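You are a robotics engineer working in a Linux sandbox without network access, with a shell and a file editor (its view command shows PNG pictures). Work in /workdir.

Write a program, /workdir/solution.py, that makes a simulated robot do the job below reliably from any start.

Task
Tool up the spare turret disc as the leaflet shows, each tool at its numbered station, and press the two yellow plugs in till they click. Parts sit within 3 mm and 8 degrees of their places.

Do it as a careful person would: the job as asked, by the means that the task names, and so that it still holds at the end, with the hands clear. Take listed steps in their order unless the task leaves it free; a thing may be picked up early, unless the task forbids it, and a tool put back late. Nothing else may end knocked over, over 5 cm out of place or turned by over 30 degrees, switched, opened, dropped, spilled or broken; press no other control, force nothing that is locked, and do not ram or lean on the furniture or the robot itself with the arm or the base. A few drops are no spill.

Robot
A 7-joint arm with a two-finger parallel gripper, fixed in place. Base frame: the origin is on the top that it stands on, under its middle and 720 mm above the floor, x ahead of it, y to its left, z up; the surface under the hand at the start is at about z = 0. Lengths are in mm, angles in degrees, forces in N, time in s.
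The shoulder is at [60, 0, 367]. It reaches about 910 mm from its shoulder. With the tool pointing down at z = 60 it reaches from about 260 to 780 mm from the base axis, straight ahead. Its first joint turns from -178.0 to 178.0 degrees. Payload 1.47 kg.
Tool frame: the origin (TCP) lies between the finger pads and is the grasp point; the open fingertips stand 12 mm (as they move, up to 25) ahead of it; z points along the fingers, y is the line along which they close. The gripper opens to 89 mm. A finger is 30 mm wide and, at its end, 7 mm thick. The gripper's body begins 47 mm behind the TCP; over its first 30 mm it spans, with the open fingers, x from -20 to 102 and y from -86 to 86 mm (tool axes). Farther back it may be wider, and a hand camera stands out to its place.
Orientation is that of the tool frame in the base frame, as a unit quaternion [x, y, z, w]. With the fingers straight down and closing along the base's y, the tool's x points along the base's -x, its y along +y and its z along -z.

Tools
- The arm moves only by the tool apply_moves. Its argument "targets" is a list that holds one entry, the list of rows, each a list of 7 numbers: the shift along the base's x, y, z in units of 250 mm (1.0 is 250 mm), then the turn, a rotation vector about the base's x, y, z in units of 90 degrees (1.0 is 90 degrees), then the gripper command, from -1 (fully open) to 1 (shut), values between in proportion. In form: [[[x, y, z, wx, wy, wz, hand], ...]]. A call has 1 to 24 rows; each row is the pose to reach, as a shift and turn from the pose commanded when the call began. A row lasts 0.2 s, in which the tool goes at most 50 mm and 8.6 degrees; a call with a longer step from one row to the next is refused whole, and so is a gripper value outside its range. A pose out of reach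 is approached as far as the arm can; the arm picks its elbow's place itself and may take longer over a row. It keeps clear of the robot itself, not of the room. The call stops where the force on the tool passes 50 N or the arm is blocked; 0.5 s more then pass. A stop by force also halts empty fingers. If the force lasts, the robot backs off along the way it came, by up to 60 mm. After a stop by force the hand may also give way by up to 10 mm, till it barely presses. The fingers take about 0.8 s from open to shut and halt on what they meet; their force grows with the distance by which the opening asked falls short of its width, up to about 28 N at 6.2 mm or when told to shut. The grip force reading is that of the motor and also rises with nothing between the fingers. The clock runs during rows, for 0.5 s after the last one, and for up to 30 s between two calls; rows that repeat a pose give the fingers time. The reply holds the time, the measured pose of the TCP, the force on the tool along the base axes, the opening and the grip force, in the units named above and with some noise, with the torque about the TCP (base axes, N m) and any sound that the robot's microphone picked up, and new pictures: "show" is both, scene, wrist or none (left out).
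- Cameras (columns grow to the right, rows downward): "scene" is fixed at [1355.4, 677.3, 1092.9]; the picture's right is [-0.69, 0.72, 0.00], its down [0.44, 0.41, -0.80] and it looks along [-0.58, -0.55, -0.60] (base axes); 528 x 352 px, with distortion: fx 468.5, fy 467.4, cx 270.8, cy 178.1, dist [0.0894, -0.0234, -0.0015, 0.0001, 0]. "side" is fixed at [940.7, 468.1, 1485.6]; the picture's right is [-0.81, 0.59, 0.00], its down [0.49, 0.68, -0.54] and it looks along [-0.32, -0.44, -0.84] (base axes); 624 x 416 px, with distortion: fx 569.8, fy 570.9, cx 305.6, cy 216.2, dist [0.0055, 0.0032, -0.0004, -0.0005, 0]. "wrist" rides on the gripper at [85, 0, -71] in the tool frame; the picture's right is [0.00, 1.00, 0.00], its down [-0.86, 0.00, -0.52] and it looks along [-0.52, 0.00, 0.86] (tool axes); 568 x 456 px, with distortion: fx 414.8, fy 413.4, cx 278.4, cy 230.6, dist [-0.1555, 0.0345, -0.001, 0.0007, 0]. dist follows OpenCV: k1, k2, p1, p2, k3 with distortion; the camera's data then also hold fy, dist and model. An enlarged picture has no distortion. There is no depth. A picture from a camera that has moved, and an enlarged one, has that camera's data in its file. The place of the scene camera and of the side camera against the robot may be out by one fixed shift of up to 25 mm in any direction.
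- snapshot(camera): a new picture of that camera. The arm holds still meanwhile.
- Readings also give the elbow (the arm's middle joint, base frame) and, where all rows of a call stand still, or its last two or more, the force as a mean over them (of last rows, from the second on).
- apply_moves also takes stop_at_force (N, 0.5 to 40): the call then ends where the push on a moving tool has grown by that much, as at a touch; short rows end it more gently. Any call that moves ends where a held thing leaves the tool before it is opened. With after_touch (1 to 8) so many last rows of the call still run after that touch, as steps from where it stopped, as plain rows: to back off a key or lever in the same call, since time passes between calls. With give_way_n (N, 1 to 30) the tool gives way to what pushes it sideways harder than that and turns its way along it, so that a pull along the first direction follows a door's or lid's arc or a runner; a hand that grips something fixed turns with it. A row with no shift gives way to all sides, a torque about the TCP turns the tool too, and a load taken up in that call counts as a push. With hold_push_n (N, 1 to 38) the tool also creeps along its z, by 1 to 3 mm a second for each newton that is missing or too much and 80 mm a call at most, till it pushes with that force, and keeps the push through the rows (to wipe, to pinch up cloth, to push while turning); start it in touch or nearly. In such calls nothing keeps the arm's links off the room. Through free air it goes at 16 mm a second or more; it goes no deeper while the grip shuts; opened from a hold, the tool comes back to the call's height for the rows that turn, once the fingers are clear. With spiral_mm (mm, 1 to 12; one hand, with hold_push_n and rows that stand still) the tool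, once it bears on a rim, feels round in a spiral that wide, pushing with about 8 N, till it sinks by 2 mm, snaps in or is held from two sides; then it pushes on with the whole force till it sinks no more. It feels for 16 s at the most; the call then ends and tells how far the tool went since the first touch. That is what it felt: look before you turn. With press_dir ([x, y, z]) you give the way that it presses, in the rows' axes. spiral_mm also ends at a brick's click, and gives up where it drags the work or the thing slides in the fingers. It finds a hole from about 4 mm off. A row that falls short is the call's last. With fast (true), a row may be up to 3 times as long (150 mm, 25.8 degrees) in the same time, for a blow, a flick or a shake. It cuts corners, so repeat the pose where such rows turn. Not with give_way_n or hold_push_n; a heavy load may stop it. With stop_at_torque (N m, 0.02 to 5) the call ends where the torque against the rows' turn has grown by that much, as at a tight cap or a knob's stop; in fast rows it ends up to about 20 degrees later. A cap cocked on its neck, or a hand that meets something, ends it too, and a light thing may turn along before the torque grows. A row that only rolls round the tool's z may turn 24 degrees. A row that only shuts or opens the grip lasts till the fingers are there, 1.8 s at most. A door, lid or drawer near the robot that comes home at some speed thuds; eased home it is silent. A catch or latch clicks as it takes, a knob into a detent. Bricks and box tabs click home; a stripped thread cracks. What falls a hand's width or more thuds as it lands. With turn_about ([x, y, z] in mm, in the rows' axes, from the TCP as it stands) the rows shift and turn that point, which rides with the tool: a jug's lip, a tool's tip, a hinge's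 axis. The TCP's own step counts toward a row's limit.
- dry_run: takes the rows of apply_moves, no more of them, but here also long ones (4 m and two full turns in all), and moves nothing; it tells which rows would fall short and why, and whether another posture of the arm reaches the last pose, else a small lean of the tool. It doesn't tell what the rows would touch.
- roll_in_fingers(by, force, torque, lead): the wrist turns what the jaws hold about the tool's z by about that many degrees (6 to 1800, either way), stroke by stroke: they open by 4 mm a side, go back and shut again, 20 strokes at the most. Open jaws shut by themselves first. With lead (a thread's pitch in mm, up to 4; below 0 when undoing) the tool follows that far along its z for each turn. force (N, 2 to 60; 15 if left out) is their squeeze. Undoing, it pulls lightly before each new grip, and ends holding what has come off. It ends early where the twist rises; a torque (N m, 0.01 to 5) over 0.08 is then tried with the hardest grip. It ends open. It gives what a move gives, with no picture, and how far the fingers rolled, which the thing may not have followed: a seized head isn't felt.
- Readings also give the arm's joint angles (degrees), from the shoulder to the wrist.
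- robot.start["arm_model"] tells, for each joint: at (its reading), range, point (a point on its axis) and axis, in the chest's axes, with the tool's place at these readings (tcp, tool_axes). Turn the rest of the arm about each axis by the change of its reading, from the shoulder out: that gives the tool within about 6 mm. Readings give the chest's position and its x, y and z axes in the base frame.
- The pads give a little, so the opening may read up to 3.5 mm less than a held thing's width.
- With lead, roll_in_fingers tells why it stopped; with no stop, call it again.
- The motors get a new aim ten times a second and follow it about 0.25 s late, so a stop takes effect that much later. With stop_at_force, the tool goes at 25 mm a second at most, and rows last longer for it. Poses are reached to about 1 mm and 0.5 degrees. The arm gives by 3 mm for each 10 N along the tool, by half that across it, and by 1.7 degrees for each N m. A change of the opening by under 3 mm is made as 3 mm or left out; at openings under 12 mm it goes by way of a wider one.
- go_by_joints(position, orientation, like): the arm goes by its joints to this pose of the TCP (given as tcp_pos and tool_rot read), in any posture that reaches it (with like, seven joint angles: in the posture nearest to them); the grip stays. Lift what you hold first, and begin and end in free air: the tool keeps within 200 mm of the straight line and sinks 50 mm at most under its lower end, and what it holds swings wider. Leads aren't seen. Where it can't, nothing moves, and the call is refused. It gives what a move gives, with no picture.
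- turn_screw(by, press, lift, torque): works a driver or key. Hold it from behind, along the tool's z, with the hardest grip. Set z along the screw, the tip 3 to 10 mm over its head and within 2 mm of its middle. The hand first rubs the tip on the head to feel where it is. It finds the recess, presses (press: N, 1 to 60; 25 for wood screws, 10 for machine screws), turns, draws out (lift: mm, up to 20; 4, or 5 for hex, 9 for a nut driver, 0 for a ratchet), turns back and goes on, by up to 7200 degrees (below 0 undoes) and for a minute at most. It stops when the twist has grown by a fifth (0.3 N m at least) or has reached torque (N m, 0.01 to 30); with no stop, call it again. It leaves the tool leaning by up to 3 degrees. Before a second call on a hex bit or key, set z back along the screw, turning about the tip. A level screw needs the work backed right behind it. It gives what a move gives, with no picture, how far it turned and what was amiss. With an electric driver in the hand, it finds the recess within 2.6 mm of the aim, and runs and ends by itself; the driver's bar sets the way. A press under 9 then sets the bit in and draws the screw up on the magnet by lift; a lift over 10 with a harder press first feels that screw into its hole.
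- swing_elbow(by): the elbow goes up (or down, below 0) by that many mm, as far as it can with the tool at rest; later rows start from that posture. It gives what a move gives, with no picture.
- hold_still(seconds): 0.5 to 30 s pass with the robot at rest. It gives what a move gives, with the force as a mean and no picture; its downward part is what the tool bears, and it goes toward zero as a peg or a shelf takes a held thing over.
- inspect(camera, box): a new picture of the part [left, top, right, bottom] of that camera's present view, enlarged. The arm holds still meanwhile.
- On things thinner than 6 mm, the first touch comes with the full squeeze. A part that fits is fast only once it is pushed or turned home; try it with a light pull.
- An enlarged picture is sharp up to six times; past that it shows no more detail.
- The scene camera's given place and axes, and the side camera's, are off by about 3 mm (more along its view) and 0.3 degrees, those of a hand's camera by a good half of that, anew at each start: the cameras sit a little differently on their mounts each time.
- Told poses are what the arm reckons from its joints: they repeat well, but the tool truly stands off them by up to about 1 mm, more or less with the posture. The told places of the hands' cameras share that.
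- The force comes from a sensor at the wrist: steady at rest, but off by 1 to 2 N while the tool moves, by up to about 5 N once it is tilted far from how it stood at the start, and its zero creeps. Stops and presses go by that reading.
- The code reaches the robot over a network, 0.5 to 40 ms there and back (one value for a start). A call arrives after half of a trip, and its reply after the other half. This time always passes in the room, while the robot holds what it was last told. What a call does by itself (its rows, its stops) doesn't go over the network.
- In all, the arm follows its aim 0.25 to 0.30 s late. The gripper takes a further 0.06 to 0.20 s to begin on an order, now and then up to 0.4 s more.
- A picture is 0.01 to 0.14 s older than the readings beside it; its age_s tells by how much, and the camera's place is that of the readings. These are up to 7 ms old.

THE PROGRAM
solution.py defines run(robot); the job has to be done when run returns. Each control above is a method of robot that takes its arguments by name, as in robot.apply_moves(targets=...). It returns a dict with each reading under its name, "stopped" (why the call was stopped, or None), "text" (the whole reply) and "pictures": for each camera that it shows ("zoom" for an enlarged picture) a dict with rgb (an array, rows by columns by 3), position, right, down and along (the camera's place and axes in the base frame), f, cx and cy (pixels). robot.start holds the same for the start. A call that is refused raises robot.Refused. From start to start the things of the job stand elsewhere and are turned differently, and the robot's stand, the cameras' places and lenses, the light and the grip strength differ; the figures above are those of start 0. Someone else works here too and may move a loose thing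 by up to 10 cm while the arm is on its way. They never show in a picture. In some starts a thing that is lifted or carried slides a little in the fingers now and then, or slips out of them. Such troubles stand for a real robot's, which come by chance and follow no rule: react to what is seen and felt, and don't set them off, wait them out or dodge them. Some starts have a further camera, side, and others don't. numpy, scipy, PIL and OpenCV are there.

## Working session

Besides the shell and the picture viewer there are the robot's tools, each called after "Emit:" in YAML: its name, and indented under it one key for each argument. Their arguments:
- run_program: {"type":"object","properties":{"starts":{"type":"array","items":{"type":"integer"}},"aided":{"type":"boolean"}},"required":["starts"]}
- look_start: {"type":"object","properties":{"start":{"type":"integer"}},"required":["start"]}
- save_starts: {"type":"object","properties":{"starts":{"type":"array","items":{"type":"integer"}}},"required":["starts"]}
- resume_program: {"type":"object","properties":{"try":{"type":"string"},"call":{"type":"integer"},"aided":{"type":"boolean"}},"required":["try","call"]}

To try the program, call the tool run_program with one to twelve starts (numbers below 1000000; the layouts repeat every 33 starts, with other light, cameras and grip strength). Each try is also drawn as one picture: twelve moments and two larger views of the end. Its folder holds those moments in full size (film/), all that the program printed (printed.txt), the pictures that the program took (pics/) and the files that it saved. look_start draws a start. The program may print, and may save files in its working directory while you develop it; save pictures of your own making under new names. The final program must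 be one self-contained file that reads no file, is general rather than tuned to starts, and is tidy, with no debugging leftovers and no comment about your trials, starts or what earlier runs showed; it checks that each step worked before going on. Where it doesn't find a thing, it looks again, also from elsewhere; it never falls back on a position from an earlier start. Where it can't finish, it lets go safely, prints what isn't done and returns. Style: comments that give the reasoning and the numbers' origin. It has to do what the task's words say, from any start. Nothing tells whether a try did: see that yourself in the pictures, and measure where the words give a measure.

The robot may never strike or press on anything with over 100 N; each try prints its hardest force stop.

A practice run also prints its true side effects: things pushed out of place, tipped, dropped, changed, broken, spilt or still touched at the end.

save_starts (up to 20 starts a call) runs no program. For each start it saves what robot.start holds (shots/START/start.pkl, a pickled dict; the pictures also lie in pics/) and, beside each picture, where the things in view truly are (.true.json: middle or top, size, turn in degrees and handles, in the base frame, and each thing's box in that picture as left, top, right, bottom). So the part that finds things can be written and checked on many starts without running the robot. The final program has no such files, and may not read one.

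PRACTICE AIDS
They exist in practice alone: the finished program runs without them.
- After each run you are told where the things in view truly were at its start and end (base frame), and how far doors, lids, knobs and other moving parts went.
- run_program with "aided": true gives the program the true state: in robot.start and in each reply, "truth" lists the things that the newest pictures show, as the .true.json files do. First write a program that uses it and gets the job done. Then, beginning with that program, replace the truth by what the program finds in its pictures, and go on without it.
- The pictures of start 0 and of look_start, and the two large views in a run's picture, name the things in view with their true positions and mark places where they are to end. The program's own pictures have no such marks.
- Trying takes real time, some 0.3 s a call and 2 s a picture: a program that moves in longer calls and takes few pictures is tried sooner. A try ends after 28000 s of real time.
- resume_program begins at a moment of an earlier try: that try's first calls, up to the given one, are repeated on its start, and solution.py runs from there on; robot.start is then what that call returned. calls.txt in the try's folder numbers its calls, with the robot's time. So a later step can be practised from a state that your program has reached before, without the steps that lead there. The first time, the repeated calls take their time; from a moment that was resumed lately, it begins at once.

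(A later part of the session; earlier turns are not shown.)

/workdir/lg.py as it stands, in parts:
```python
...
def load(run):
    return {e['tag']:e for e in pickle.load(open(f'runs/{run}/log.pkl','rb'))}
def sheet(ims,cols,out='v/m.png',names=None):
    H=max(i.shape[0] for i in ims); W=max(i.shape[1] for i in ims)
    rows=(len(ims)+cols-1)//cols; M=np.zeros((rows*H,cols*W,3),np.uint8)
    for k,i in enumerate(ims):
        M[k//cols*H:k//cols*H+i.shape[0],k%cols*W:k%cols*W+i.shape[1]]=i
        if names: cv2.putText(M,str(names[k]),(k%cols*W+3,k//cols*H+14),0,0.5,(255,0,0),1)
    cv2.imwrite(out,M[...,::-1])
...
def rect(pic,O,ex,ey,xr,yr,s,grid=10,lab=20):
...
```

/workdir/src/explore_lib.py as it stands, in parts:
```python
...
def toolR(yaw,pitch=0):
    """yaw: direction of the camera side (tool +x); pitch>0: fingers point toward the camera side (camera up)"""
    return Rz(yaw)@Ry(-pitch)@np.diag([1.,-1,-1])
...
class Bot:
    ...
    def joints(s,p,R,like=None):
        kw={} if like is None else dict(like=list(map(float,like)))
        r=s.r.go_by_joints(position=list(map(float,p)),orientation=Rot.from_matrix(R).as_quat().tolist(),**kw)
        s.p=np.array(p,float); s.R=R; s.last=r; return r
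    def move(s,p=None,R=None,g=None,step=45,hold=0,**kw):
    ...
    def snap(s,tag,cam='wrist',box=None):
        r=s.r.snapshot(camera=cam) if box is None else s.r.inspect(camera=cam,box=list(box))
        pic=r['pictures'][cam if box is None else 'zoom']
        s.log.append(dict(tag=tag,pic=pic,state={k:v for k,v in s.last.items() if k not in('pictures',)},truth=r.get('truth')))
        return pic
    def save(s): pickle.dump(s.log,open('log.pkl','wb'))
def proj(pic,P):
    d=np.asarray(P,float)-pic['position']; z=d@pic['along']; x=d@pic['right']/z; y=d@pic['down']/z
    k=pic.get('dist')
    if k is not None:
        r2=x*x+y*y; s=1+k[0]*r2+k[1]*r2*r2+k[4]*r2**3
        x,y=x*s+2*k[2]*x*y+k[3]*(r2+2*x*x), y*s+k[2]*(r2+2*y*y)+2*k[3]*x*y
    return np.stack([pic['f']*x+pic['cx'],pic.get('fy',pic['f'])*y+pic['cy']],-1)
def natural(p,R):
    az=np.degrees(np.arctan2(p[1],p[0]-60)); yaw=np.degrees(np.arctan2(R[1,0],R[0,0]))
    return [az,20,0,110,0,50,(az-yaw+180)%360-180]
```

View /workdir/v/m.png

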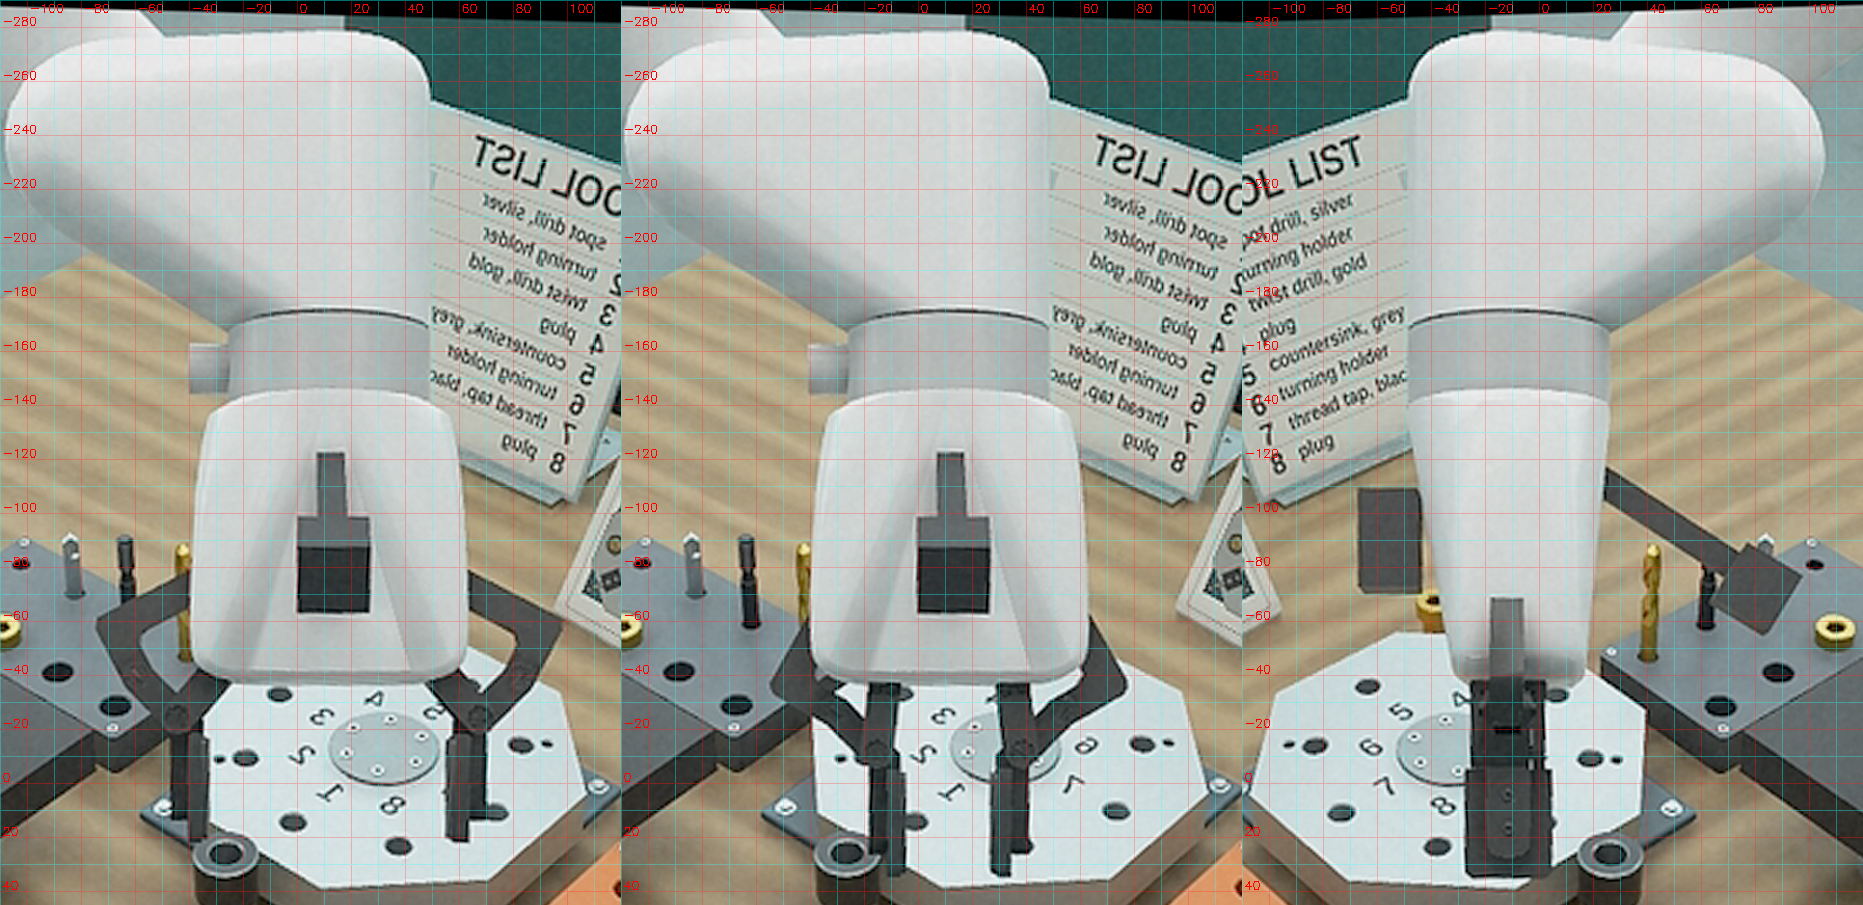

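```bash
cd /workdir
python3 - <<'E'
from lg import *
L=load('006_start0')
def ray(pic,uv):
    uv=np.array(uv,float).reshape(-1,1,2)
    K=np.array([[pic['f'],0,pic['cx']],[0,pic.get('fy',pic['f']),pic['cy']],[0,0,1]])
    n=cv2.undistortPoints(uv,K,pic.get('dist',np.zeros(5)))[0,0]
    d=n[0]*pic['right']+n[1]*pic['down']+pic['along']; return pic['position'],d/np.linalg.norm(d)
def tri(name,*obs):
    A=np.zeros((3,3));b=np.zeros(3)
    for t,uv in obs:
        C,d=ray(L[t]['pic'],uv); M=np.eye(3)-np.outer(d,d); A+=M;b+=M@C
    X=np.linalg.solve(A,b); print(name,X.round(1),[np.linalg.norm(proj(L[t]['pic'],X)-uv).round(1) for t,uv in obs])
def onz(name,t,uv,z):
    C,d=ray(L[t]['pic'],uv); print(name,(C+d*(z-C[2])/d[2]).round(1))
tri('st1',('disc',(233.5,294)),('disc3',(213,190)))
tri('st5',('disc',(415.5,167)),('disc3',(335.5,331)))
tri('st3',('disc',(388.5,320.5)),('disc3',(200.5,314)))
tri('st7',('disc',(261,138.5)),('disc3',(375,215.5)))
tri('orange screw',('disc',(248,47)),('disc3',(472.5,197)),('rack',(428,333)))
tri('grey screw',('tools2',(191,206)),('plate',(432,65)),('toolsz',(68,140)))
tri('bolt',('disc',(162,202)),('disc3',(314,87)))
onz('plate c1','plate',(282,174),100);onz('plate c2','plate',(410,354),100);onz('plate c3','plate',(62,318),100)
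tri('plate corner',('plate',(282,174)),('tools2',(190,426)))
tri('twist tip',('toolsz',(90,390)),('plate',(457,117)))
ims=[rect(L['disc']['pic'],(0,0,48),(1,0,0),(0,1,0),(170,470),(-400,-100),2),rect(L['rack']['pic'],(0,0,34),(1,0,0),(0,1,0),(440,740),(-350,-150),2),rect(L['tools2']['pic'],(0,0,32),(1,0,0),(0,1,0),(-110,190),(-350,-100),2)]
sheet(ims,3)
E
```

```text
st1 [ 299.2 -191.6   46.9] [np.float64(0.8), np.float64(0.9)]
st5 [ 299.3 -372.5   46.2] [np.float64(1.3), np.float64(1.1)]
st3 [ 209.1 -281.8   47.6] [np.float64(1.0), np.float64(0.9)]
st7 [ 389.6 -281.6   46.9] [np.float64(1.0), np.float64(1.1)]
orange screw [ 463.8 -318.6   36.6] [np.float64(1.1), np.float64(1.3), np.float64(0.5)]
grey screw [ 134.5 -304.6   33.9] [np.float64(0.7), np.float64(1.5), np.float64(2.6)]
bolt [ 401.8 -179.1    7.7] [np.float64(0.6), np.float64(0.8)]
plate c1 [ 146.9 -136.7  100. ]
plate c2 [-136.7 -130.5  100. ]
plate c3 [147.5 176.7 100. ]
plate corner [ 134.7 -128.5   66.6] [np.float64(0.4), np.float64(0.5)]
twist tip [ 116.6 -285.6  123.6] [np.float64(1.9), np.float64(0.7)]
```

View /workdir/v/m.png

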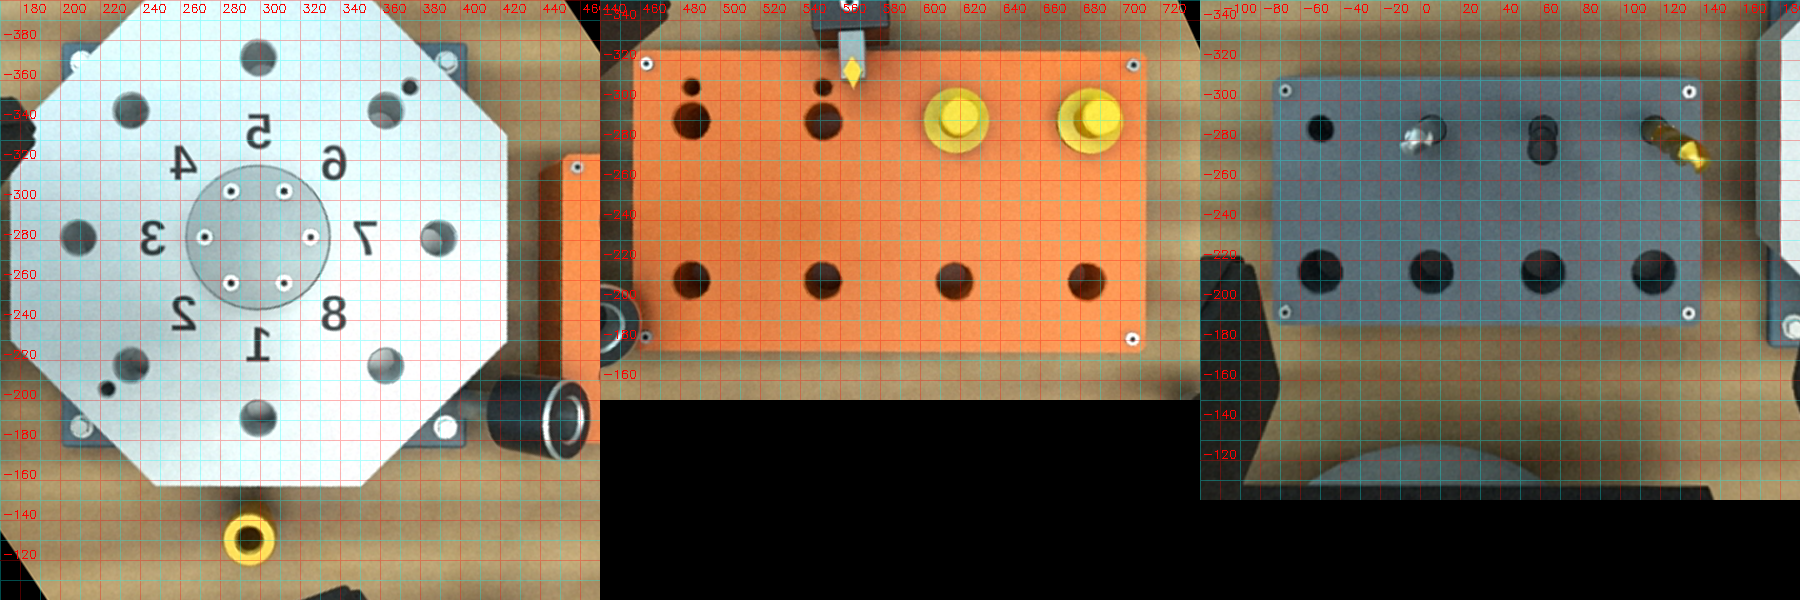

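```bash
cd /workdir
cat > src/10_geom.py <<'E'
import itertools
from dataclasses import dataclass

import cv2
import numpy as np
from scipy.spatial.transform import Rotation

# Lengths are in mm, angles in degrees, forces in N.  A pose is a 4x4 matrix.

# ------------------------------------------------------------------ geometry

X, Y, Z = np.eye(3)


def pose(at=(0, 0, 0), rot=None):
    T = np.eye(4)
    T[:3, 3] = at
    if rot is not None:
        T[:3, :3] = rot
    return T


def turn(axis, angle):
    return Rotation.from_rotvec(np.asarray(axis) * angle, degrees=True).as_matrix()


def inverse(T):
    return pose(-T[:3, :3].T @ T[:3, 3], T[:3, :3].T)


def place(T, points):
    """Points as the pose, or each pose of a stack, puts them."""
    points = np.asarray(points, float)
    if points.ndim == 1:
        return T[..., :3, :3] @ points + T[..., :3, 3]
    return points @ np.swapaxes(T[..., :3, :3], -1, -2) + T[..., None, :3, 3]


def nudged(T, about, twist):
    """The pose turned round the point `about` by twist[3:] (radians) and shifted by twist[:3]."""
    R = Rotation.from_rotvec(twist[3:]).as_matrix()
    return pose(about + twist[:3] - R @ about, R) @ T


def norm(v):
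    return np.sqrt((v * v).sum(-1))


def unit(v):
    return v / np.maximum(norm(v), 1e-9)[..., None]


def angle_between(a, b):
    return np.degrees(np.arccos(np.clip((a * b).sum(-1), -1, 1)))


def heading(v):
    return np.degrees(np.arctan2(v[..., 1], v[..., 0]))


def wrap(angle):
    return (angle + 180) % 360 - 180


def ring(radius, z, at=(0, 0), n=24):
    a = (np.arange(n) + 0.5) * 2 * np.pi / n
    return np.column_stack([at[0] + radius * np.cos(a), at[1] + radius * np.sin(a), np.full(n, z)])


class Piece:
    """A convex solid: a skin over a stack of rings, each counter-clockwise from above.

    `paints` names the finish of the bottom, of each band between two rings, and of the top.
    """

    def __init__(self, rings, paints):
        self.rings = rings = np.asarray(rings, float)
        self.paints = [paints] * (len(rings) + 1) if isinstance(paints, str) else paints
        ahead = np.roll(rings, -1, axis=1)
        self.quads = np.stack([rings[:-1], ahead[:-1], ahead[1:], rings[1:]], axis=2)
        self.normals = unit(np.cross(ahead[1:] - rings[:-1], rings[1:] - ahead[:-1]))
        self.caps = [unit(np.cross(r[1] - r[0], r[2] - r[1])) * s for r, s in ((rings[0], -1), (rings[-1], 1))]
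        self.faces = [(rings[0][::-1], self.caps[0], self.paints[0]), (rings[-1], self.caps[1], self.paints[-1])]
        for band, normals, paint in zip(self.quads, self.normals, self.paints[1:]):
            self.faces += [(quad, normal, paint) for quad, normal in zip(band, normals)]
        self.planes = np.array([[*normal, -normal @ corners[0]] for corners, normal, _ in self.faces]).T

    def distance(self, points):
        """Signed distance; too small off the edges, which errs on the safe side."""
        return (points @ self.planes[:3] + self.planes[3]).max(-1)

    def edges(self):
        """Each edge's two ends and the normals of the two faces that meet there."""
        count = self.rings.shape[1]
        around = [np.tile(self.caps[0], (count, 1)), *self.normals, np.tile(self.caps[1], (count, 1))]
        for k, corners in enumerate(self.rings):
            yield from zip(corners, np.roll(corners, -1, axis=0), around[k], around[k + 1])
        for k, normals in enumerate(self.normals):
            yield from zip(self.rings[k], self.rings[k + 1], normals, np.roll(normals, 1, axis=0))


class Lathe(Piece):
    """A convex turned solid, from its outline as (radius, height) pairs."""

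    def __init__(self, outline, paints, at=(0, 0)):
        super().__init__([ring(r, z, at) for r, z in outline], paints)
        self.at = at
        outline = np.array(outline, float)
        out = unit(np.diff(outline, axis=0)[:, ::-1] * [1, -1])
        self.lines = [(*n, -n @ p) for n, p in zip(out, outline)]
        self.low, self.high = outline[0, 1], outline[-1, 1]

    def distance(self, points):
        r, z = np.hypot(points[..., 0] - self.at[0], points[..., 1] - self.at[1]), points[..., 2]
        d = np.maximum(self.low - z, z - self.high)
        for nr, nz, offset in self.lines:
            d = np.maximum(d, nr * r + nz * z + offset)
        return d


def prism(outline, low, high, paints):
    return Piece([[(x, y, z) for x, y in outline] for z in (low, high)], paints)


def block(xs, ys, zs, paints):
    return prism([(xs[0], ys[0]), (xs[1], ys[0]), (xs[1], ys[1]), (xs[0], ys[1])], *zs, paints)


@dataclass
class Mark:
    """A round patch on an upper face: a hole, its chamfer, a screw head."""
    at: tuple
    radius: float
    paint: str


class Shape:
    """Convex pieces and marks, with the points on their edges and faces that pictures are matched to."""

    def __init__(self, name, pieces, marks=(), step=2.5):
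        self.name, self.pieces, self.marks, self.step = name, pieces, marks, step
        self.corners = np.vstack([p.rings.reshape(-1, 3) for p in pieces])
        self.middle = (self.corners.min(0) + self.corners.max(0)) / 2
        self.radius = norm(self.corners - self.middle).max()
        self._sample_edges()

    def distance(self, points):
        return np.min([p.distance(points) for p in self.pieces], axis=0)

    def hidden(self, points, ways):
        """Which points the shape itself hides from someone looking back along `ways`."""
        steps = np.geomspace(1.2, 2 * self.radius, 14)
        return self.distance(points[..., None, :] + steps[:, None] * ways[..., None, :]).min(-1) < -0.25

    def _sample_edges(self):
        edges = [edge for piece in self.pieces for edge in piece.edges()]
        for mark in self.marks:
            # Scaled so that the sides' middles, where the samples lie, are on the circle.
            rim = ring(mark.radius / np.cos(np.pi / 20), mark.at[2], mark.at, 20)
            edges += [(a, b, Z, Z) for a, b in zip(rim, np.roll(rim, -1, axis=0))]
        rows = []
        for a, b, one, other in edges:
            length = norm(b - a)
            count = int(length / self.step + 0.71) or 1
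            # Facets of a round face meet at 15 degrees; they show as an edge only in outline.
            crease = not 1e-3 < angle_between(one, other) < 20
            rows += [[*(a + (b - a) * (k + 0.5) / count), *((b - a) / length), *one, *other, crease, length / count]
                     for k in range(count)]
        self.edge_rows = np.array(rows)

    def seen_edges(self, eye):
        """Points, directions and lengths of the edges that show from `eye`, in the shape's frame."""
        rows = self.edge_rows
        ways = unit(eye - rows[:, :3])
        one, other = (ways * rows[:, 6:9]).sum(1), (ways * rows[:, 9:12]).sum(1)
        shows = (one * other < 0) | ((rows[:, 12] > 0) & (np.maximum(one, other) > 0))
        rows, ways = rows[shows], ways[shows]
        rows = rows[~self.hidden(rows[:, :3], ways)]
        return rows[:, :3], rows[:, 3:6], rows[:, 13]
E
cat > dev_measure.py <<'E'
from lg import *
exec(open('src/10_geom.py').read())
class V:
    def __init__(s,pic):
        s.pic=pic; s.C=np.array(pic['position']); s.R=np.array([pic['right'],pic['down'],pic['along']])
        s.img=cv2.GaussianBlur(np.log(pic['rgb'].astype(np.float32)+40),(0,0),0.8)
    def project(s,P,cal):
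        c=(P-s.C)@s.R.T-cal[:3]; c=c@Rotation.from_rotvec(cal[3:]/200).as_matrix()
        return proj(s.pic,c@s.R+s.C)
    def search(s,u,n,L):
        st=np.arange(-L-1,L+1.01,.5); t=n[:,::-1]*[1,-1]; prof=0
        for o in (-1.5,0,1.5):
            q=(u[:,None]+st[None,:,None]*n[:,None]+o*t[:,None]).astype(np.float32)
            prof=prof+cv2.remap(s.img,q[...,0],q[...,1],cv2.INTER_LINEAR,borderMode=cv2.BORDER_REPLICATE)/3
        g=norm(prof[:,2:]-prof[:,:-2]); st=st[1:-1]
        pk=np.zeros_like(g); pk[:,1:-1]=g[:,1:-1]*((g[:,1:-1]>=g[:,2:])&(g[:,1:-1]>=g[:,:-2]))
        k=np.clip((np.minimum(pk,.15)*np.exp(-st**2/(2*(L*.6)**2))).argmax(1),1,len(st)-2); i=np.arange(len(k))
        a,b,c=g[i,k-1],g[i,k],g[i,k+1]; off=st[k]+np.clip(.25*(a-c)/np.minimum(a-2*b+c,-1e-6),-.5,.5)
        return off,np.clip((pk[i,k]-.015)/.06,0,1)
def measure(items,cal0=np.zeros(6),calsig=0,Ls=(8,6,4,3,2,2,2),out='v/m.png',show=True):
    """items: list of (make,dims dict name->(val,sigma),T,posesig,views)"""
    names=[];x=[];sig=[]
    for j,(mk,dims,T,ps,views) in enumerate(items):
        for k,(v,s) in dims.items(): names.append((j,k)); x.append(v); sig.append(s)
        for k in range(6): names.append((j,k)); x.append(0); sig.append(ps[k])
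    for k in range(6): names.append(('cal',k)); x.append(cal0[k]); sig.append(calsig*(1 if k<3 else .5))
    x=np.array(x,float); x0=x.copy(); sig=np.array(sig,float)+1e-6
    def build(j,x):
        mk,dims,T,ps,views=items[j]; d={k:x[names.index((j,k))] for k in dims}; tw=np.array([x[names.index((j,k))] for k in range(6)]); tw[3:]=np.radians(tw[3:])
        return mk(**d),nudged(T,T[:3,3],tw)
    for L in Ls:
        A=[];b=[];W=[];ims=[]
        for j,it in enumerate(items):
            S,T=build(j,x); alt={}
            for i,nm in enumerate(names):
                if nm[0]==j and sig[i]>1e-5:
                    y=x.copy(); y[i]+=1e-4; alt[i]=build(j,y)
            for v in it[4]:
                cal=x[-6:]; P,D,_=S.seen_edges(place(inverse(T),v.C))
                idx=np.array([np.flatnonzero((S.edge_rows[:,:3]==p).all(1))[0] for p in P])
                Pw=place(T,P); u=v.project(Pw,cal); t=v.project(place(T,P+.1*D),cal)-u; n=unit(t)[:,::-1]*[1,-1]
                h,w=v.img.shape[:2]; ok=(u[:,0]>3)&(u[:,0]<w-3)&(u[:,1]>3)&(u[:,1]<h-3)&(Pw[:,2]>getattr(S,'floor',-1))&((Pw-v.C)@v.R[2]>30)
                if 'dist' in v.pic: ok&=~((u[:,1]>295)&((u[:,0]<145)|(u[:,0]>420)))&(norm(((Pw-v.C)@v.R.T)[:,:2])<1.1*((Pw-v.C)@v.R[2]))
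                u,n,idx,Pw=u[ok],n[ok],idx[ok],Pw[ok]
                if not len(u): continue
                off,wt=v.search(u,n,L); J=np.zeros((len(u),len(x)))
                for i,(S2,T2) in alt.items():
                    if len(S2.edge_rows)==len(S.edge_rows): J[:,i]=((v.project(place(T2,S2.edge_rows[idx,:3]),cal)-u)*n).sum(1)/1e-4
                for k in range(6):
                    c=cal.copy(); c[k]+=1e-4; J[:,len(x)-6+k]=((v.project(Pw,c)-u)*n).sum(1)/1e-4
                A.append(J);b.append(off);W.append(wt)
                im=cv2.resize(v.pic['rgb'],None,fx=2,fy=2,interpolation=cv2.INTER_CUBIC); im=(255*(im/255)**.8).astype(np.uint8)
                for p,o,w_ in zip(u,off,wt): cv2.circle(im,(int((p[0]*2+.5)*8),int((p[1]*2+.5)*8)),12,(0,255,0) if abs(o)<1 and w_>.3 else (255,0,0),-1,cv2.LINE_AA,3)
                ims.append(cv2.resize(im,None,fx=.5,fy=.5,interpolation=cv2.INTER_AREA))
        A=np.vstack(A);b=np.hstack(b);W=np.hstack(W); d=np.zeros(len(x))
        for _ in range(8):
            w=W/(1+((b-A@d)/(L*.3))**2)
            d=np.linalg.solve(A.T@(A*w[:,None])*.3+np.diag(1/sig**2),A.T@(b*w)*.3+(x0-x)/sig**2)
        x+=d
    for j,it in enumerate(items):
        S,T=build(j,x); print(S.name,{k:round(float(x[names.index((j,k))]),2) for k in it[1]},T[:3,3].round(2),Rotation.from_matrix(T[:3,:3]).as_euler('ZYX',degrees=True).round(1))
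    print('cal',x[-6:].round(2),'med',np.median(abs(b[W>.5])).round(2))
    if show: sheet(ims[:show] if show>1 else ims,3,out)
    return x[-6:]
def disc(top=46,flat=125,R=90,hr=9.4,hub=36,hz=4,pr=4.3,pR=107,bx=108,bz=8):
    return Shape('disc',[Piece([ring(flat/np.cos(np.pi/8),z,n=8) for z in (bz,top)],'a'),Lathe([(hub,top),(hub,top+hz)],'a'),block((-bx,bx),(-bx,bx),(0,bz),'a')],
      [Mark((R*np.cos(a),R*np.sin(a),top),hr,'h') for a in np.radians(np.arange(0,360,45))]+[Mark((pR*np.cos(a),pR*np.sin(a),top),pr,'h') for a in np.radians([45,225])],step=5)
def orange(top=36,hx=129,hy=76,p=66,y=40,hr=9.4,pr=4.3,py=57):
    return Shape('orange',[block((-hx,hx),(-hy,hy),(0,top),'a')],[Mark((p*k,y,top),hr,'h') for k in (-1.5,-.5,.5,1.5)]+[Mark((p*k,-y,top),hr,'h') for k in (-1.5,-.5)]+[Mark((p*k,-py,top),pr,'h') for k in (-1.5,-.5)],step=5)
def grey(top=32,hx=108,hy=62,p=56,y=36,hr=11.2,tr=7.2):
    return Shape('grey',[block((-hx,hx),(-hy,hy),(0,top),'a')],[Mark((p*k,y,top),hr,'h') for k in (-1.5,-.5,.5,1.5)]+[Mark((p*k,-y,top),tr,'h') for k in (-1.5,)],step=5)
import inspect
def dims(f,s=1,**over): return {k:(over.get(k,p.default),s) if not isinstance(over.get(k),tuple) else over[k] for k,p in inspect.signature(f).parameters.items()}
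E
cat > t1.py <<'E'
from dev_measure import *
L=load('006_start0'); vs=lambda *t:[V(L[k]['pic']) for k in t]
PS=(3,3,0,0,0,1)
cal=measure([(disc,dims(disc),pose((300,-282,0),turn(Z,90)),PS,vs('disc','disc2','disc3','discz','tools2')),
 (orange,dims(orange),pose((585,-250,0)),PS,vs('rack','disc3','plug','sq','plug2')),(grey,dims(grey),pose((35,-250,0)),PS,vs('tools','tools2','plate','toolsz'))],calsig=1.5,Ls=(6,5,4,3,2,2),show=9)
E
time python3 t1.py
```

```text
disc {'top': 49.71, 'flat': 124.11, 'R': 89.91, 'hr': 8.4, 'hub': 36.07, 'hz': 4.4, 'pr': 3.35, 'pR': 106.91, 'bx': 108.04, 'bz': 9.89} [ 299.93 -279.95    0.  ] [90.  0.  0.]
orange {'top': 36.41, 'hx': 127.77, 'hy': 75.35, 'p': 65.77, 'y': 39.99, 'hr': 9.02, 'pr': 3.93, 'py': 56.81} [ 584.94 -248.89    0.  ] [0.2 0.  0. ]
grey {'top': 32.16, 'hx': 108.12, 'hy': 62.38, 'p': 55.88, 'y': 35.29, 'hr': 10.77, 'tr': 6.4} [  34.95 -249.35    0.  ] [0.1 0.  0. ]
cal [-2.06 -1.68 -1.96 -0.74  0.31  0.48] med 0.41
real	0m4.570s
user	0m4.870s
sys	0m0.447s
```

```bash
cd /workdir; cat src/explore_lib.py > solution.py; cat >> solution.py <<'E'
def run(robot):
    b=Bot(robot); t0=time.time(); out=open('out.txt','w')
    def P(*a): print(*a,file=out,flush=True)
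    def st(tag,r): P(tag,r['tcp_pos'],r['wrist_force'],r['finger_gap'],r['grasp_force'],r['joint angles'],'STOP' if r['stopped'] else '',{k:v for k,v in r.items() if k not in('pictures','truth','text','tcp_pos','tool_rot','wrist_force','finger_gap','grasp_force','joint angles','elbow','chest position','chest axes','moment','time','mean force') and v is not None and 'joints allow' not in k})
    D=np.array([300,-281.5,0]); p=D+[0,0,240]; R=toolR(-50)
    b.joints(p,R,natural(p,R))
    for y in (-50,40,100,-50,-140,-200):
        b.move(R=toolR(y),hold=1); st('cal',b.last); b.snap('cal%d'%y)
    b.move(R=toolR(-50),g=1); b.move(hold=5); b.snap('closed')
    def touch(tag,x,y,z):
        b.move([x,y,150]); b.move([x,y,z+33]); r=b.move([x,y,z+18],step=1,stop_at_force=3); st(tag,r); r=robot.hold_still(seconds=.5); st(tag,r); b.move([x,y,150])
    touch('disc',300+100,-281.5+40,48); touch('table',360,-100,0); touch('orange',520,-250,36)
    def gap(g): return 1-2*g/89
    def pick(tag,x,y,z,yaw,w):
        b.move([b.p[0],b.p[1],230]); b.move([x,y,230],toolR(yaw),g=gap(w+20)); b.move([x,y,z+70],hold=1); b.snap(tag+'hover'); b.move([x,y,z+10]); st(tag+' down',b.move([x,y,z],step=5,stop_at_force=8))
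        st(tag+' shut',b.move(g=1,hold=3)); st(tag+' up',b.move([x,y,z+50])); st(tag+' up',b.move([x,y,230]))
    def put(tag,x,y,z,depth,yaw,w,F=12):
        b.move([x,y,230],toolR(yaw)); st(tag+' hover',b.move([x,y,z+depth+12],hold=1)); b.snap(tag+'held')
        st(tag+' in',b.move([x,y,z-8],step=4,stop_at_force=F)); st(tag+' still',robot.hold_still(seconds=.5))
        if tag=='plug': st(tag+' press',b.move([x,y,z-12],step=2,stop_at_force=25)); P(b.last['text']); st(tag+' still',robot.hold_still(seconds=.5))
        b.snap(tag+'in'); st(tag+' open',b.move(g=gap(w+16),hold=3)); b.move(b.p+[0,0,70],hold=1); b.snap(tag+'after')
        P([t for t in b.log[-1]['truth'] if np.hypot(t['centre'][0]-x,t['centre'][1]-y)<20])
    S=lambda k:D[:2]+90*np.array([np.cos(np.radians(45+45*k)),np.sin(np.radians(45+45*k))])
    pick('plug',618,-290,43+25,-30,18); put('plug',*S(4),68+12,14,-60,18)
    pick('square',676-13*np.cos(np.radians(19)),-399+13*np.sin(np.radians(19)),40+24,-19,36); put('square',*S(6),64+18,30,-45,36)
    pick('round',432,-53,40+24,-10,40); put('round',*S(1),64+18,30,-10,40)
    pick('sleeve',294,-125,28+25,-20,28); put('sleeve',*S(1),53+48+34-26,26,-10,28)
    pick('spot',7,-286,60+25,-90,12); put('spot',*S(1),85-5+56,38,-10,12)
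    b.move(b.p+[0,0,50]);b.move([300,-281,280],toolR(-50),g=-1,hold=1); b.snap('end'); P(b.log[-1]['truth'])
    b.save(); print(time.time()-t0)
E
```

```text
(no output)
```

Emit:
run_program:
  starts: [0]
  aided: true

```text
start 0: the program ran to its end; ended at 156 s after 126 calls; force stops 1, the hardest at 50 N; side effects: none; picture: runs/008_start0/film.png
truly, at the start (base frame, mm): round tool holder middle [432.0, -191.0, 35.0], turned -13.0 degrees; brass reducing sleeve middle [294.0, -125.0, 19.0], turned 72.0 degrees; spot drill middle [7.0, -286.0, 45.0], turned 180.0 degrees; round tool holder middle [432.0, -53.0, 32.0], turned 12.0 degrees; brass reducing sleeve middle [-109.0, -479.0, 19.0], turned 75.0 degrees; twist drill middle [119.0, -286.0, 66.0], turned 180.0 degrees; round tool holder middle [754.0, -137.0, 32.0], turned 8.0 degrees; brass reducing sleeve middle [-154.0, -392.0, 19.0], turned -99.0 degrees; countersink middle [12.0, -401.0, 44.0], turned 73.0 degrees; round tool holder middle [397.0, -495.0, 32.0], turned -135.0 degrees; brass reducing sleeve middle [235.0, -453.0, 19.0], turned 148.0 degrees; thread tap middle [63.0, -286.0, 56.0], turned 180.0 degrees; square turning holder middle [676.0, -399.0, 33.0], turned -19.0 degrees; square turning holder middle [567.0, -336.0, 33.0], turned 87.0 degrees; yellow blanking plug middle [618.0, -290.0, 39.0], turned 180.0 degrees; yellow blanking plug middle [684.0, -290.0, 39.0], turned 180.0 degrees
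truly, at the end (base frame, mm): round tool holder middle [432.0, -191.0, 35.0], turned -13.0 degrees; brass reducing sleeve middle [294.0, -125.0, 19.0], turned 72.0 degrees; spot drill middle [298.0, -191.0, 96.0], turned -109.0 degrees; round tool holder middle [300.0, -190.0, 52.0], turned 11.0 degrees; brass reducing sleeve middle [-109.0, -479.0, 19.0], turned 75.0 degrees; twist drill middle [119.0, -286.0, 66.0], turned 180.0 degrees; round tool holder middle [754.0, -137.0, 32.0], turned 8.0 degrees; brass reducing sleeve middle [-154.0, -392.0, 19.0], turned -99.0 degrees; countersink middle [12.0, -401.0, 44.0], turned 73.0 degrees; round tool holder middle [397.0, -495.0, 32.0], turned -135.0 degrees; brass reducing sleeve middle [235.0, -453.0, 19.0], turned 148.0 degrees; thread tap middle [63.0, -286.0, 56.0], turned 180.0 degrees; square turning holder middle [374.0, -355.0, 53.0], turned -46.0 degrees; square turning holder middle [567.0, -336.0, 33.0], turned 87.0 degrees; yellow blanking plug middle [232.0, -339.0, 61.0], turned 151.0 degrees; yellow blanking plug middle [684.0, -290.0, 39.0], turned 180.0 degrees
159.73260283470154
```

```bash
cd /workdir; d=$(ls -d runs/*_start0 | tail -1); echo $d; cut -c1-330 $d/out.txt
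```

```text
runs/008_start0
cal [300.5, -281.5, 240.5] [0.1, 0.4, 0.1] 89.0 0.1 [-47.3, -11.8, -2.3, 144.8, -0.5, 47.0, 0.8]  {}
cal [300.4, -281.1, 240.0] [0.0, -0.2, 0.3] 89.0 0.0 [-40.5, -11.9, -8.9, 144.9, -2.5, 47.0, -87.7]  {}
cal [300.4, -281.3, 239.7] [-0.1, 0.2, 0.4] 89.0 0.1 [-33.0, -12.3, -16.3, 144.9, -4.7, 47.0, -145.9]  {}
cal [300.3, -281.7, 239.5] [0.0, 0.1, 0.3] 89.0 0.0 [-46.3, -11.7, -3.2, 144.9, -0.8, 46.9, 0.9]  {}
cal [300.1, -281.7, 240.0] [-0.6, 0.2, 0.3] 89.0 0.0 [-58.0, -12.0, 8.4, 145.1, 2.4, 46.8, 88.6]  {}
cal [299.7, -281.5, 239.4] [-0.2, -0.1, 0.0] 89.0 0.2 [-63.4, -12.2, 13.8, 145.1, 3.8, 46.8, 147.4]  {}
disc [400.4, -241.3, 74.3] [-0.2, -0.1, 0.5] 0.0 22.8 [-39.9, 21.7, 3.9, 139.3, -4.4, 19.1, 18.0] STOP {'stopped': "stopped in row 9: the force on the tool changed by as much as was asked; the commanded pose now lies on the row's line, as far along as the tool got", 'stopped in row 9': "the force on the tool changed by as much a
disc [400.4, -241.3, 74.3] [-0.3, 0.0, 0.4] 0.0 22.6 [-39.9, 21.7, 3.9, 139.3, -4.4, 19.1, 18.0]  {}
table [359.7, -100.5, 24.5] [-0.1, 0.0, 0.3] 0.0 22.7 [-22.3, 23.8, -0.1, 156.4, -16.1, -0.1, 43.8] STOP {'stopped': "stopped in row 11: the force on the tool changed by as much as was asked; the commanded pose now lies on the row's line, as far along as the tool got", 'stopped in row 11': "the force on the tool changed by as mu
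table [359.7, -100.5, 24.5] [0.1, 0.1, 0.2] 0.0 22.4 [-22.3, 23.8, -0.1, 156.4, -16.1, -0.1, 43.8]  {}
orange [520.1, -250.0, 60.2] [-0.1, 0.1, 0.3] 0.0 22.4 [-35.8, 36.8, 7.1, 114.9, -8.9, 28.9, 27.8] STOP {'stopped': "stopped in row 11: the force on the tool changed by as much as was asked; the commanded pose now lies on the row's line, as far along as the tool got", 'stopped in row 11': "the force on the tool changed by as muc
orange [520.1, -250.0, 60.2] [0.0, 0.2, 0.4] 0.0 22.9 [-35.8, 36.8, 7.1, 114.9, -8.9, 28.9, 27.8]  {}
plug down [617.4, -289.8, 67.6] [-0.1, -0.1, 0.1] 38.1 0.0 [-35.1, 51.6, 9.6, 85.5, -11.0, 43.9, 8.9]  {}
plug shut [617.7, -290.3, 68.5] [0.2, 0.2, 1.7] 17.9 27.7 [-35.1, 51.5, 9.6, 85.5, -11.0, 43.9, 8.9]  {}
plug up [617.7, -289.8, 117.8] [0.0, 0.0, 0.3] 17.9 27.9 [-35.4, 46.0, 10.2, 86.2, -9.8, 48.7, 8.3]  {}
plug up [617.7, -289.5, 230.6] [-0.5, 0.2, 0.0] 17.9 27.7 [-35.6, 36.5, 11.0, 82.5, -7.5, 61.7, 6.8]  {}
plug hover [236.1, -344.2, 106.0] [-0.3, -0.3, -0.1] 17.9 27.6 [-60.9, 12.0, -1.9, 146.4, 0.6, 21.5, -3.3]  {}
plug in [236.4, -344.5, 94.9] [-0.2, 0.5, 0.3] 17.9 28.2 [-60.7, 14.2, -1.9, 146.1, 0.9, 19.7, -3.5] STOP {'stopped': "stopped in row 6: the force on the tool changed by as much as was asked; the commanded pose now lies on the row's line, as far along as the tool got", 'stopped in row 6': "the force on the tool changed by as muc
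plug still [236.4, -344.4, 94.9] [-0.1, 0.4, 0.3] 17.9 27.6 [-60.8, 14.2, -1.9, 146.1, 0.9, 19.7, -3.5]  {}
plug press [236.5, -344.9, 94.0] [-0.4, 0.1, -0.2] 17.9 27.9 [-60.6, 14.4, -2.0, 146.0, 1.0, 19.5, -3.5] STOP {'stopped': "stopped in row 7: the force on the tool changed by as much as was asked; the commanded pose now lies on the row's line, as far along as the tool got", 'stopped in row 7': "the force on the tool changed by as
time: 65.6
tcp_pos: [236.5, -344.9, 94.0]
tool_rot: [0.866, -0.499, -0.001, 0.001]
wrist_force: [-0.4, 0.1, -0.2]
moment: [-0.03, -0.05, 0.0]
finger_gap: 17.9
grasp_force: 27.9
joint angles: [-60.6, 14.4, -2.0, 146.0, 1.0, 19.5, -3.5]
elbow: [119.0, -108.9, 638.2]
joints allow a turn about the tool's z of: [220.0, -220.0]
chest position: [-0.0, -0.1, 366.9]
chest axes: [[1.0, 0.0, 0.0], [0.0, 1.0, 0.0], [0.0, 0.0, 1.0]]
stopped in row 7: the force on the tool changed by as much as was asked; the commanded pose now lies on the row's line, as far along as the tool got
plug still [236.6, -345.0, 94.4] [-0.4, 0.2, -0.2] 17.9 28.1 [-60.6, 14.4, -2.0, 146.0, 1.0, 19.5, -3.5]  {}
plug open [236.2, -345.6, 94.5] [-0.4, 0.2, 0.0] 33.6 0.0 [-60.7, 14.4, -2.1, 146.0, 1.0, 19.6, -3.7]  {}
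[{'name': 'yellow blanking plug', 'centre': [232.0, -339.0, 61.0], 'size': [32.0, 32.0, 34.0], 'yaw': 151.0, 'tilt': 31, 'foot_top_z': [36.0, 86.0]}]
square down [657.0, -393.9, 64.1] [-0.2, 0.1, 0.0] 55.7 0.0 [-36.1, 75.5, 7.0, 40.4, -7.4, 64.2, -11.5]  {}
square shut [657.6, -393.3, 64.8] [-0.2, 0.0, 0.4] 35.8 28.1 [-36.1, 75.5, 7.0, 40.4, -7.4, 64.2, -11.5]  {}
square up [657.3, -393.5, 114.2] [-0.2, 0.1, -4.6] 35.8 27.9 [-36.3, 69.7, 7.1, 42.9, -7.0, 67.6, -11.5]  {}
square up [656.7, -393.1, 227.3] [-0.2, 0.2, -6.5] 35.8 28.1 [-35.1, 68.0, 6.8, 27.3, -6.0, 85.0, -12.4]  {}
square hover [357.5, -344.4, 124.5] [0.2, -0.2, -4.5] 35.8 28.0 [-50.5, 18.0, 1.2, 132.2, -0.1, 29.6, -3.6]  {}
square in [357.5, -344.4, 114.9] [-0.8, 0.2, -2.6] 35.8 28.3 [-50.3, 19.5, 1.0, 132.1, 0.0, 28.2, -3.7] STOP {'stopped': "stopped in row 6: the force on the tool changed by as much as was asked; the commanded pose now lies on the row's line, as far along as the tool got", 'stopped in row 6': "the force on the tool changed by as 
square still [357.6, -344.6, 114.9] [-0.7, 0.2, -3.0] 35.8 28.1 [-50.3, 19.5, 1.0, 132.1, -0.1, 28.2, -3.7]  {}
square open [357.8, -344.4, 115.0] [0.6, 0.0, 0.3] 51.8 0.2 [-50.3, 19.5, 1.0, 132.1, 0.0, 28.2, -3.7]  {}
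[{'name': 'square turning holder', 'centre': [374.0, -355.0, 53.0], 'size': [70.0, 36.0, 65.0], 'yaw': -46.0, 'tilt': 0, 'foot_top_z': [20.0, 85.0]}]
round down [432.1, -52.6, 63.3] [-0.3, -0.2, 0.3] 59.5 0.1 [-24.7, 20.1, 13.2, 146.8, -19.3, 14.4, 16.5]  {}
round shut [432.0, -52.8, 63.3] [-0.4, 0.0, 0.5] 39.7 27.9 [-24.7, 20.1, 13.1, 146.9, -19.3, 14.4, 16.5]  {}
round up [431.1, -52.8, 113.3] [0.0, -0.1, -2.9] 39.7 27.7 [-30.1, 9.8, 20.6, 148.5, -9.4, 22.8, 9.0]  {}
round up [431.8, -52.8, 229.5] [-0.5, -0.3, -2.8] 39.7 28.0 [-30.2, -10.1, 22.2, 144.5, 5.1, 45.2, -1.9]  {}
round hover [299.5, -191.7, 124.3] [0.0, 0.1, -2.5] 39.7 27.7 [-40.2, -3.4, 1.6, 162.3, -0.3, 21.2, -28.3]  {}
round in [300.1, -190.0, 83.3] [0.9, 3.5, -1.4] 39.7 27.7 [-40.4, 7.1, 1.8, 161.6, -0.5, 11.6, -28.3] STOP {'stopped': "stopped in row 13: the force on the tool changed by as much as was asked; the commanded pose now lies on the row's line, as far along as the tool got", 'stopped in row 13': "the force on the tool changed by as 
round still [300.1, -190.0, 83.3] [0.8, 3.7, -0.8] 39.7 27.4 [-40.4, 7.1, 1.8, 161.6, -0.5, 11.6, -28.3]  {}
round open [300.0, -189.9, 83.2] [-0.4, -0.1, 0.2] 56.0 0.0 [-40.2, 7.1, 1.6, 161.7, -0.9, 11.4, -27.8]  {}
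[{'name': 'round tool holder', 'centre': [300.0, -190.0, 52.0], 'size': [40.0, 40.0, 64.0], 'yaw': 11.0, 'tilt': 0, 'foot_top_z': [20.0, 84.0]}]
sleeve down [294.3, -127.0, 72.9] [-0.3, -0.1, 0.2] 48.0 0.1 [-37.1, 5.8, 5.7, 168.6, -12.1, 5.7, 0.7] STOP {'stopped': "stopped in row 2: the force on the tool changed by as much as was asked; the commanded pose now lies on the row's line, as far along as the tool got", 'stops so far': '1, the hardest at 50 N', 'stopped in row 
sleeve shut [294.5, -126.6, 72.7] [-0.5, -0.2, 0.2] 0.0 16.1 [-36.6, 5.9, 5.2, 168.7, -12.8, 5.5, 1.5]  {'stops so far': '1, the hardest at 50 N'}
sleeve up [294.9, -125.3, 102.6] [0.3, -0.4, 0.2] 0.0 15.7 [-38.8, -4.0, 11.6, 169.9, 1.5, 14.1, -8.5]  {'stops so far': '1, the hardest at 50 N'}
sleeve up [295.0, -125.0, 229.7] [0.0, -0.2, 0.2] 0.0 15.5 [-35.4, -34.6, 8.3, 164.5, 5.5, 49.9, -11.9]  {'stops so far': '1, the hardest at 50 N'}
sleeve hover [300.6, -192.1, 146.9] [-0.1, -0.1, 0.1] 0.0 16.0 [-39.4, -8.6, 0.8, 161.8, 0.7, 26.8, -29.1]  {'stops so far': '1, the hardest at 50 N'}
sleeve in [301.0, -192.3, 108.0] [-0.4, -0.2, 0.9] 0.0 15.5 [-39.1, 0.9, 0.5, 161.9, 0.6, 17.3, -29.0] STOP {'stopped': "stopped in row 12: the force on the tool changed by as much as was asked; the commanded pose now lies on the row's line, as far along as the tool got", 'stops so far': '1, the hardest at 50 N', 'stopped in row
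sleeve still [301.0, -192.3, 108.0] [-0.4, -0.1, 0.6] 0.0 15.9 [-39.1, 0.8, 0.5, 161.9, 0.6, 17.3, -29.0]  {'stops so far': '1, the hardest at 50 N'}
sleeve open [301.2, -192.1, 107.7] [-0.2, -0.1, 0.4] 44.2 0.1 [-39.0, 0.9, 0.5, 161.9, 0.6, 17.2, -29.0]  {'stops so far': '1, the hardest at 50 N'}
[{'name': 'round tool holder', 'centre': [300.0, -190.0, 52.0], 'size': [40.0, 40.0, 64.0], 'yaw': 11.0, 'tilt': 0, 'foot_top_z': [20.0, 84.0]}]
spot down [6.5, -285.9, 85.2] [-0.5, 0.0, 0.2] 32.0 0.0 [-91.1, 4.8, -8.4, 164.8, 3.3, 10.5, -13.1]  {'stops so far': '1, the hardest at 50 N'}
spot shut [6.5, -285.8, 85.1] [-0.4, -0.1, 0.2] 12.2 27.9 [-91.2, 4.8, -8.4, 164.8, 3.4, 10.5, -13.1]  {'stops so far': '1, the hardest at 50 N'}
spot up [7.0, -285.0, 135.3] [-0.5, 0.1, -0.4] 12.2 28.0 [-90.8, -9.3, -10.7, 165.4, -4.5, 23.8, -7.5]  {'stops so far': '1, the hardest at 50 N'}
spot up [6.5, -284.6, 229.7] [-0.2, -0.4, -0.5] 12.2 28.0 [-94.7, -28.2, -6.1, 160.4, -4.1, 47.7, -7.7]  {'stops so far': '1, the hardest at 50 N'}
spot hover [299.5, -190.3, 186.1] [-0.4, -0.1, -0.4] 12.2 28.1 [-52.5, -17.7, 15.3, 160.7, 7.8, 36.5, -34.4]  {'stops so far': '1, the hardest at 50 N'}
spot in [300.4, -191.2, 136.3] [-0.6, 0.1, 0.9] 12.2 28.0 [-53.5, -6.5, 16.0, 162.2, 4.4, 23.9, -31.8] STOP {'stopped': "stopped in row 15: the force on the tool changed by as much as was asked; the commanded pose now lies on the row's line, as far along as the tool got", 'stops so far': '1, the hardest at 50 N', 'stopped in row
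spot still [300.3, -191.2, 136.3] [-0.2, 0.0, 0.3] 12.2 27.4 [-53.5, -6.6, 15.9, 162.3, 4.5, 23.9, -31.9]  {'stops so far': '1, the hardest at 50 N'}
spot open [299.4, -190.6, 136.0] [-0.5, -0.1, 0.0] 28.2 0.0 [-53.4, -6.7, 15.9, 162.5, 4.6, 23.8, -32.0]  {'stops so far': '1, the hardest at 50 N'}
[{'name': 'spot drill', 'centre': [298.0, -191.0, 96.0], 'size': [12.0, 12.0, 79.0], 'yaw': -109.0, 'tilt': 0, 'foot_top_z': [56.0, 135.0]}, {'name': 'round tool holder', 'centre': [300.0, -190.0, 52.0], 'size': [40.0, 40.0, 64.0], 'yaw': 11.0, 'tilt': 0, 'foot_top_z': [20.0, 84.0]}]
[{'name': 'round tool holder', 'centre': [432.0, -191.0, 35.0], 'size': [40.0, 40.0, 64.0], 'yaw': -13.0, 'tilt': 37, 'foot_top_z': [-4.0, 75.0]}, {'name': 'brass reducing sleeve', 'centre': [294.0, -125.0, 19.0], 'size': [28.0, 28.0, 38.0], 'yaw': 72.0, 'tilt': 0, 'foot_top_z': [0.0, 38.0]}, {'name': 'spot drill', 'centre': [29
```

```bash
cd /workdir
cat > t1.py <<'E'
from dev_measure import *
L=load('008_start0'); vs=lambda *t:[V(L[k]['pic']) for k in t]
PS=(3,3,0,0,0,1)
cal=measure([(disc,dims(disc,top=(50,0),hr=8.5,pr=3.5,flat=124,bz=10),pose((300,-280,0),turn(Z,90)),PS,vs(*[k for k in L if k[:3]=='cal']))],calsig=1.5,Ls=(6,5,4,3,2,2),show=0)
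t=['plugheld','plugin','plugafter','squarehover','squareheld','roundheld','roundafter','spotheld','end']
sheet([L[k]['pic']['rgb'] for k in t],3,names=t)
E
python3 t1.py
```

```text
disc {'top': 50.0, 'flat': 124.02, 'R': 89.47, 'hr': 8.34, 'hub': 36.15, 'hz': 4.19, 'pr': 3.3, 'pR': 106.39, 'bx': 107.89, 'bz': 9.92} [ 299.58 -279.11    0.  ] [90.1  0.   0. ]
cal [-1.47 -0.26 -0.98 -0.09 -0.23  0.07] med 0.23
```

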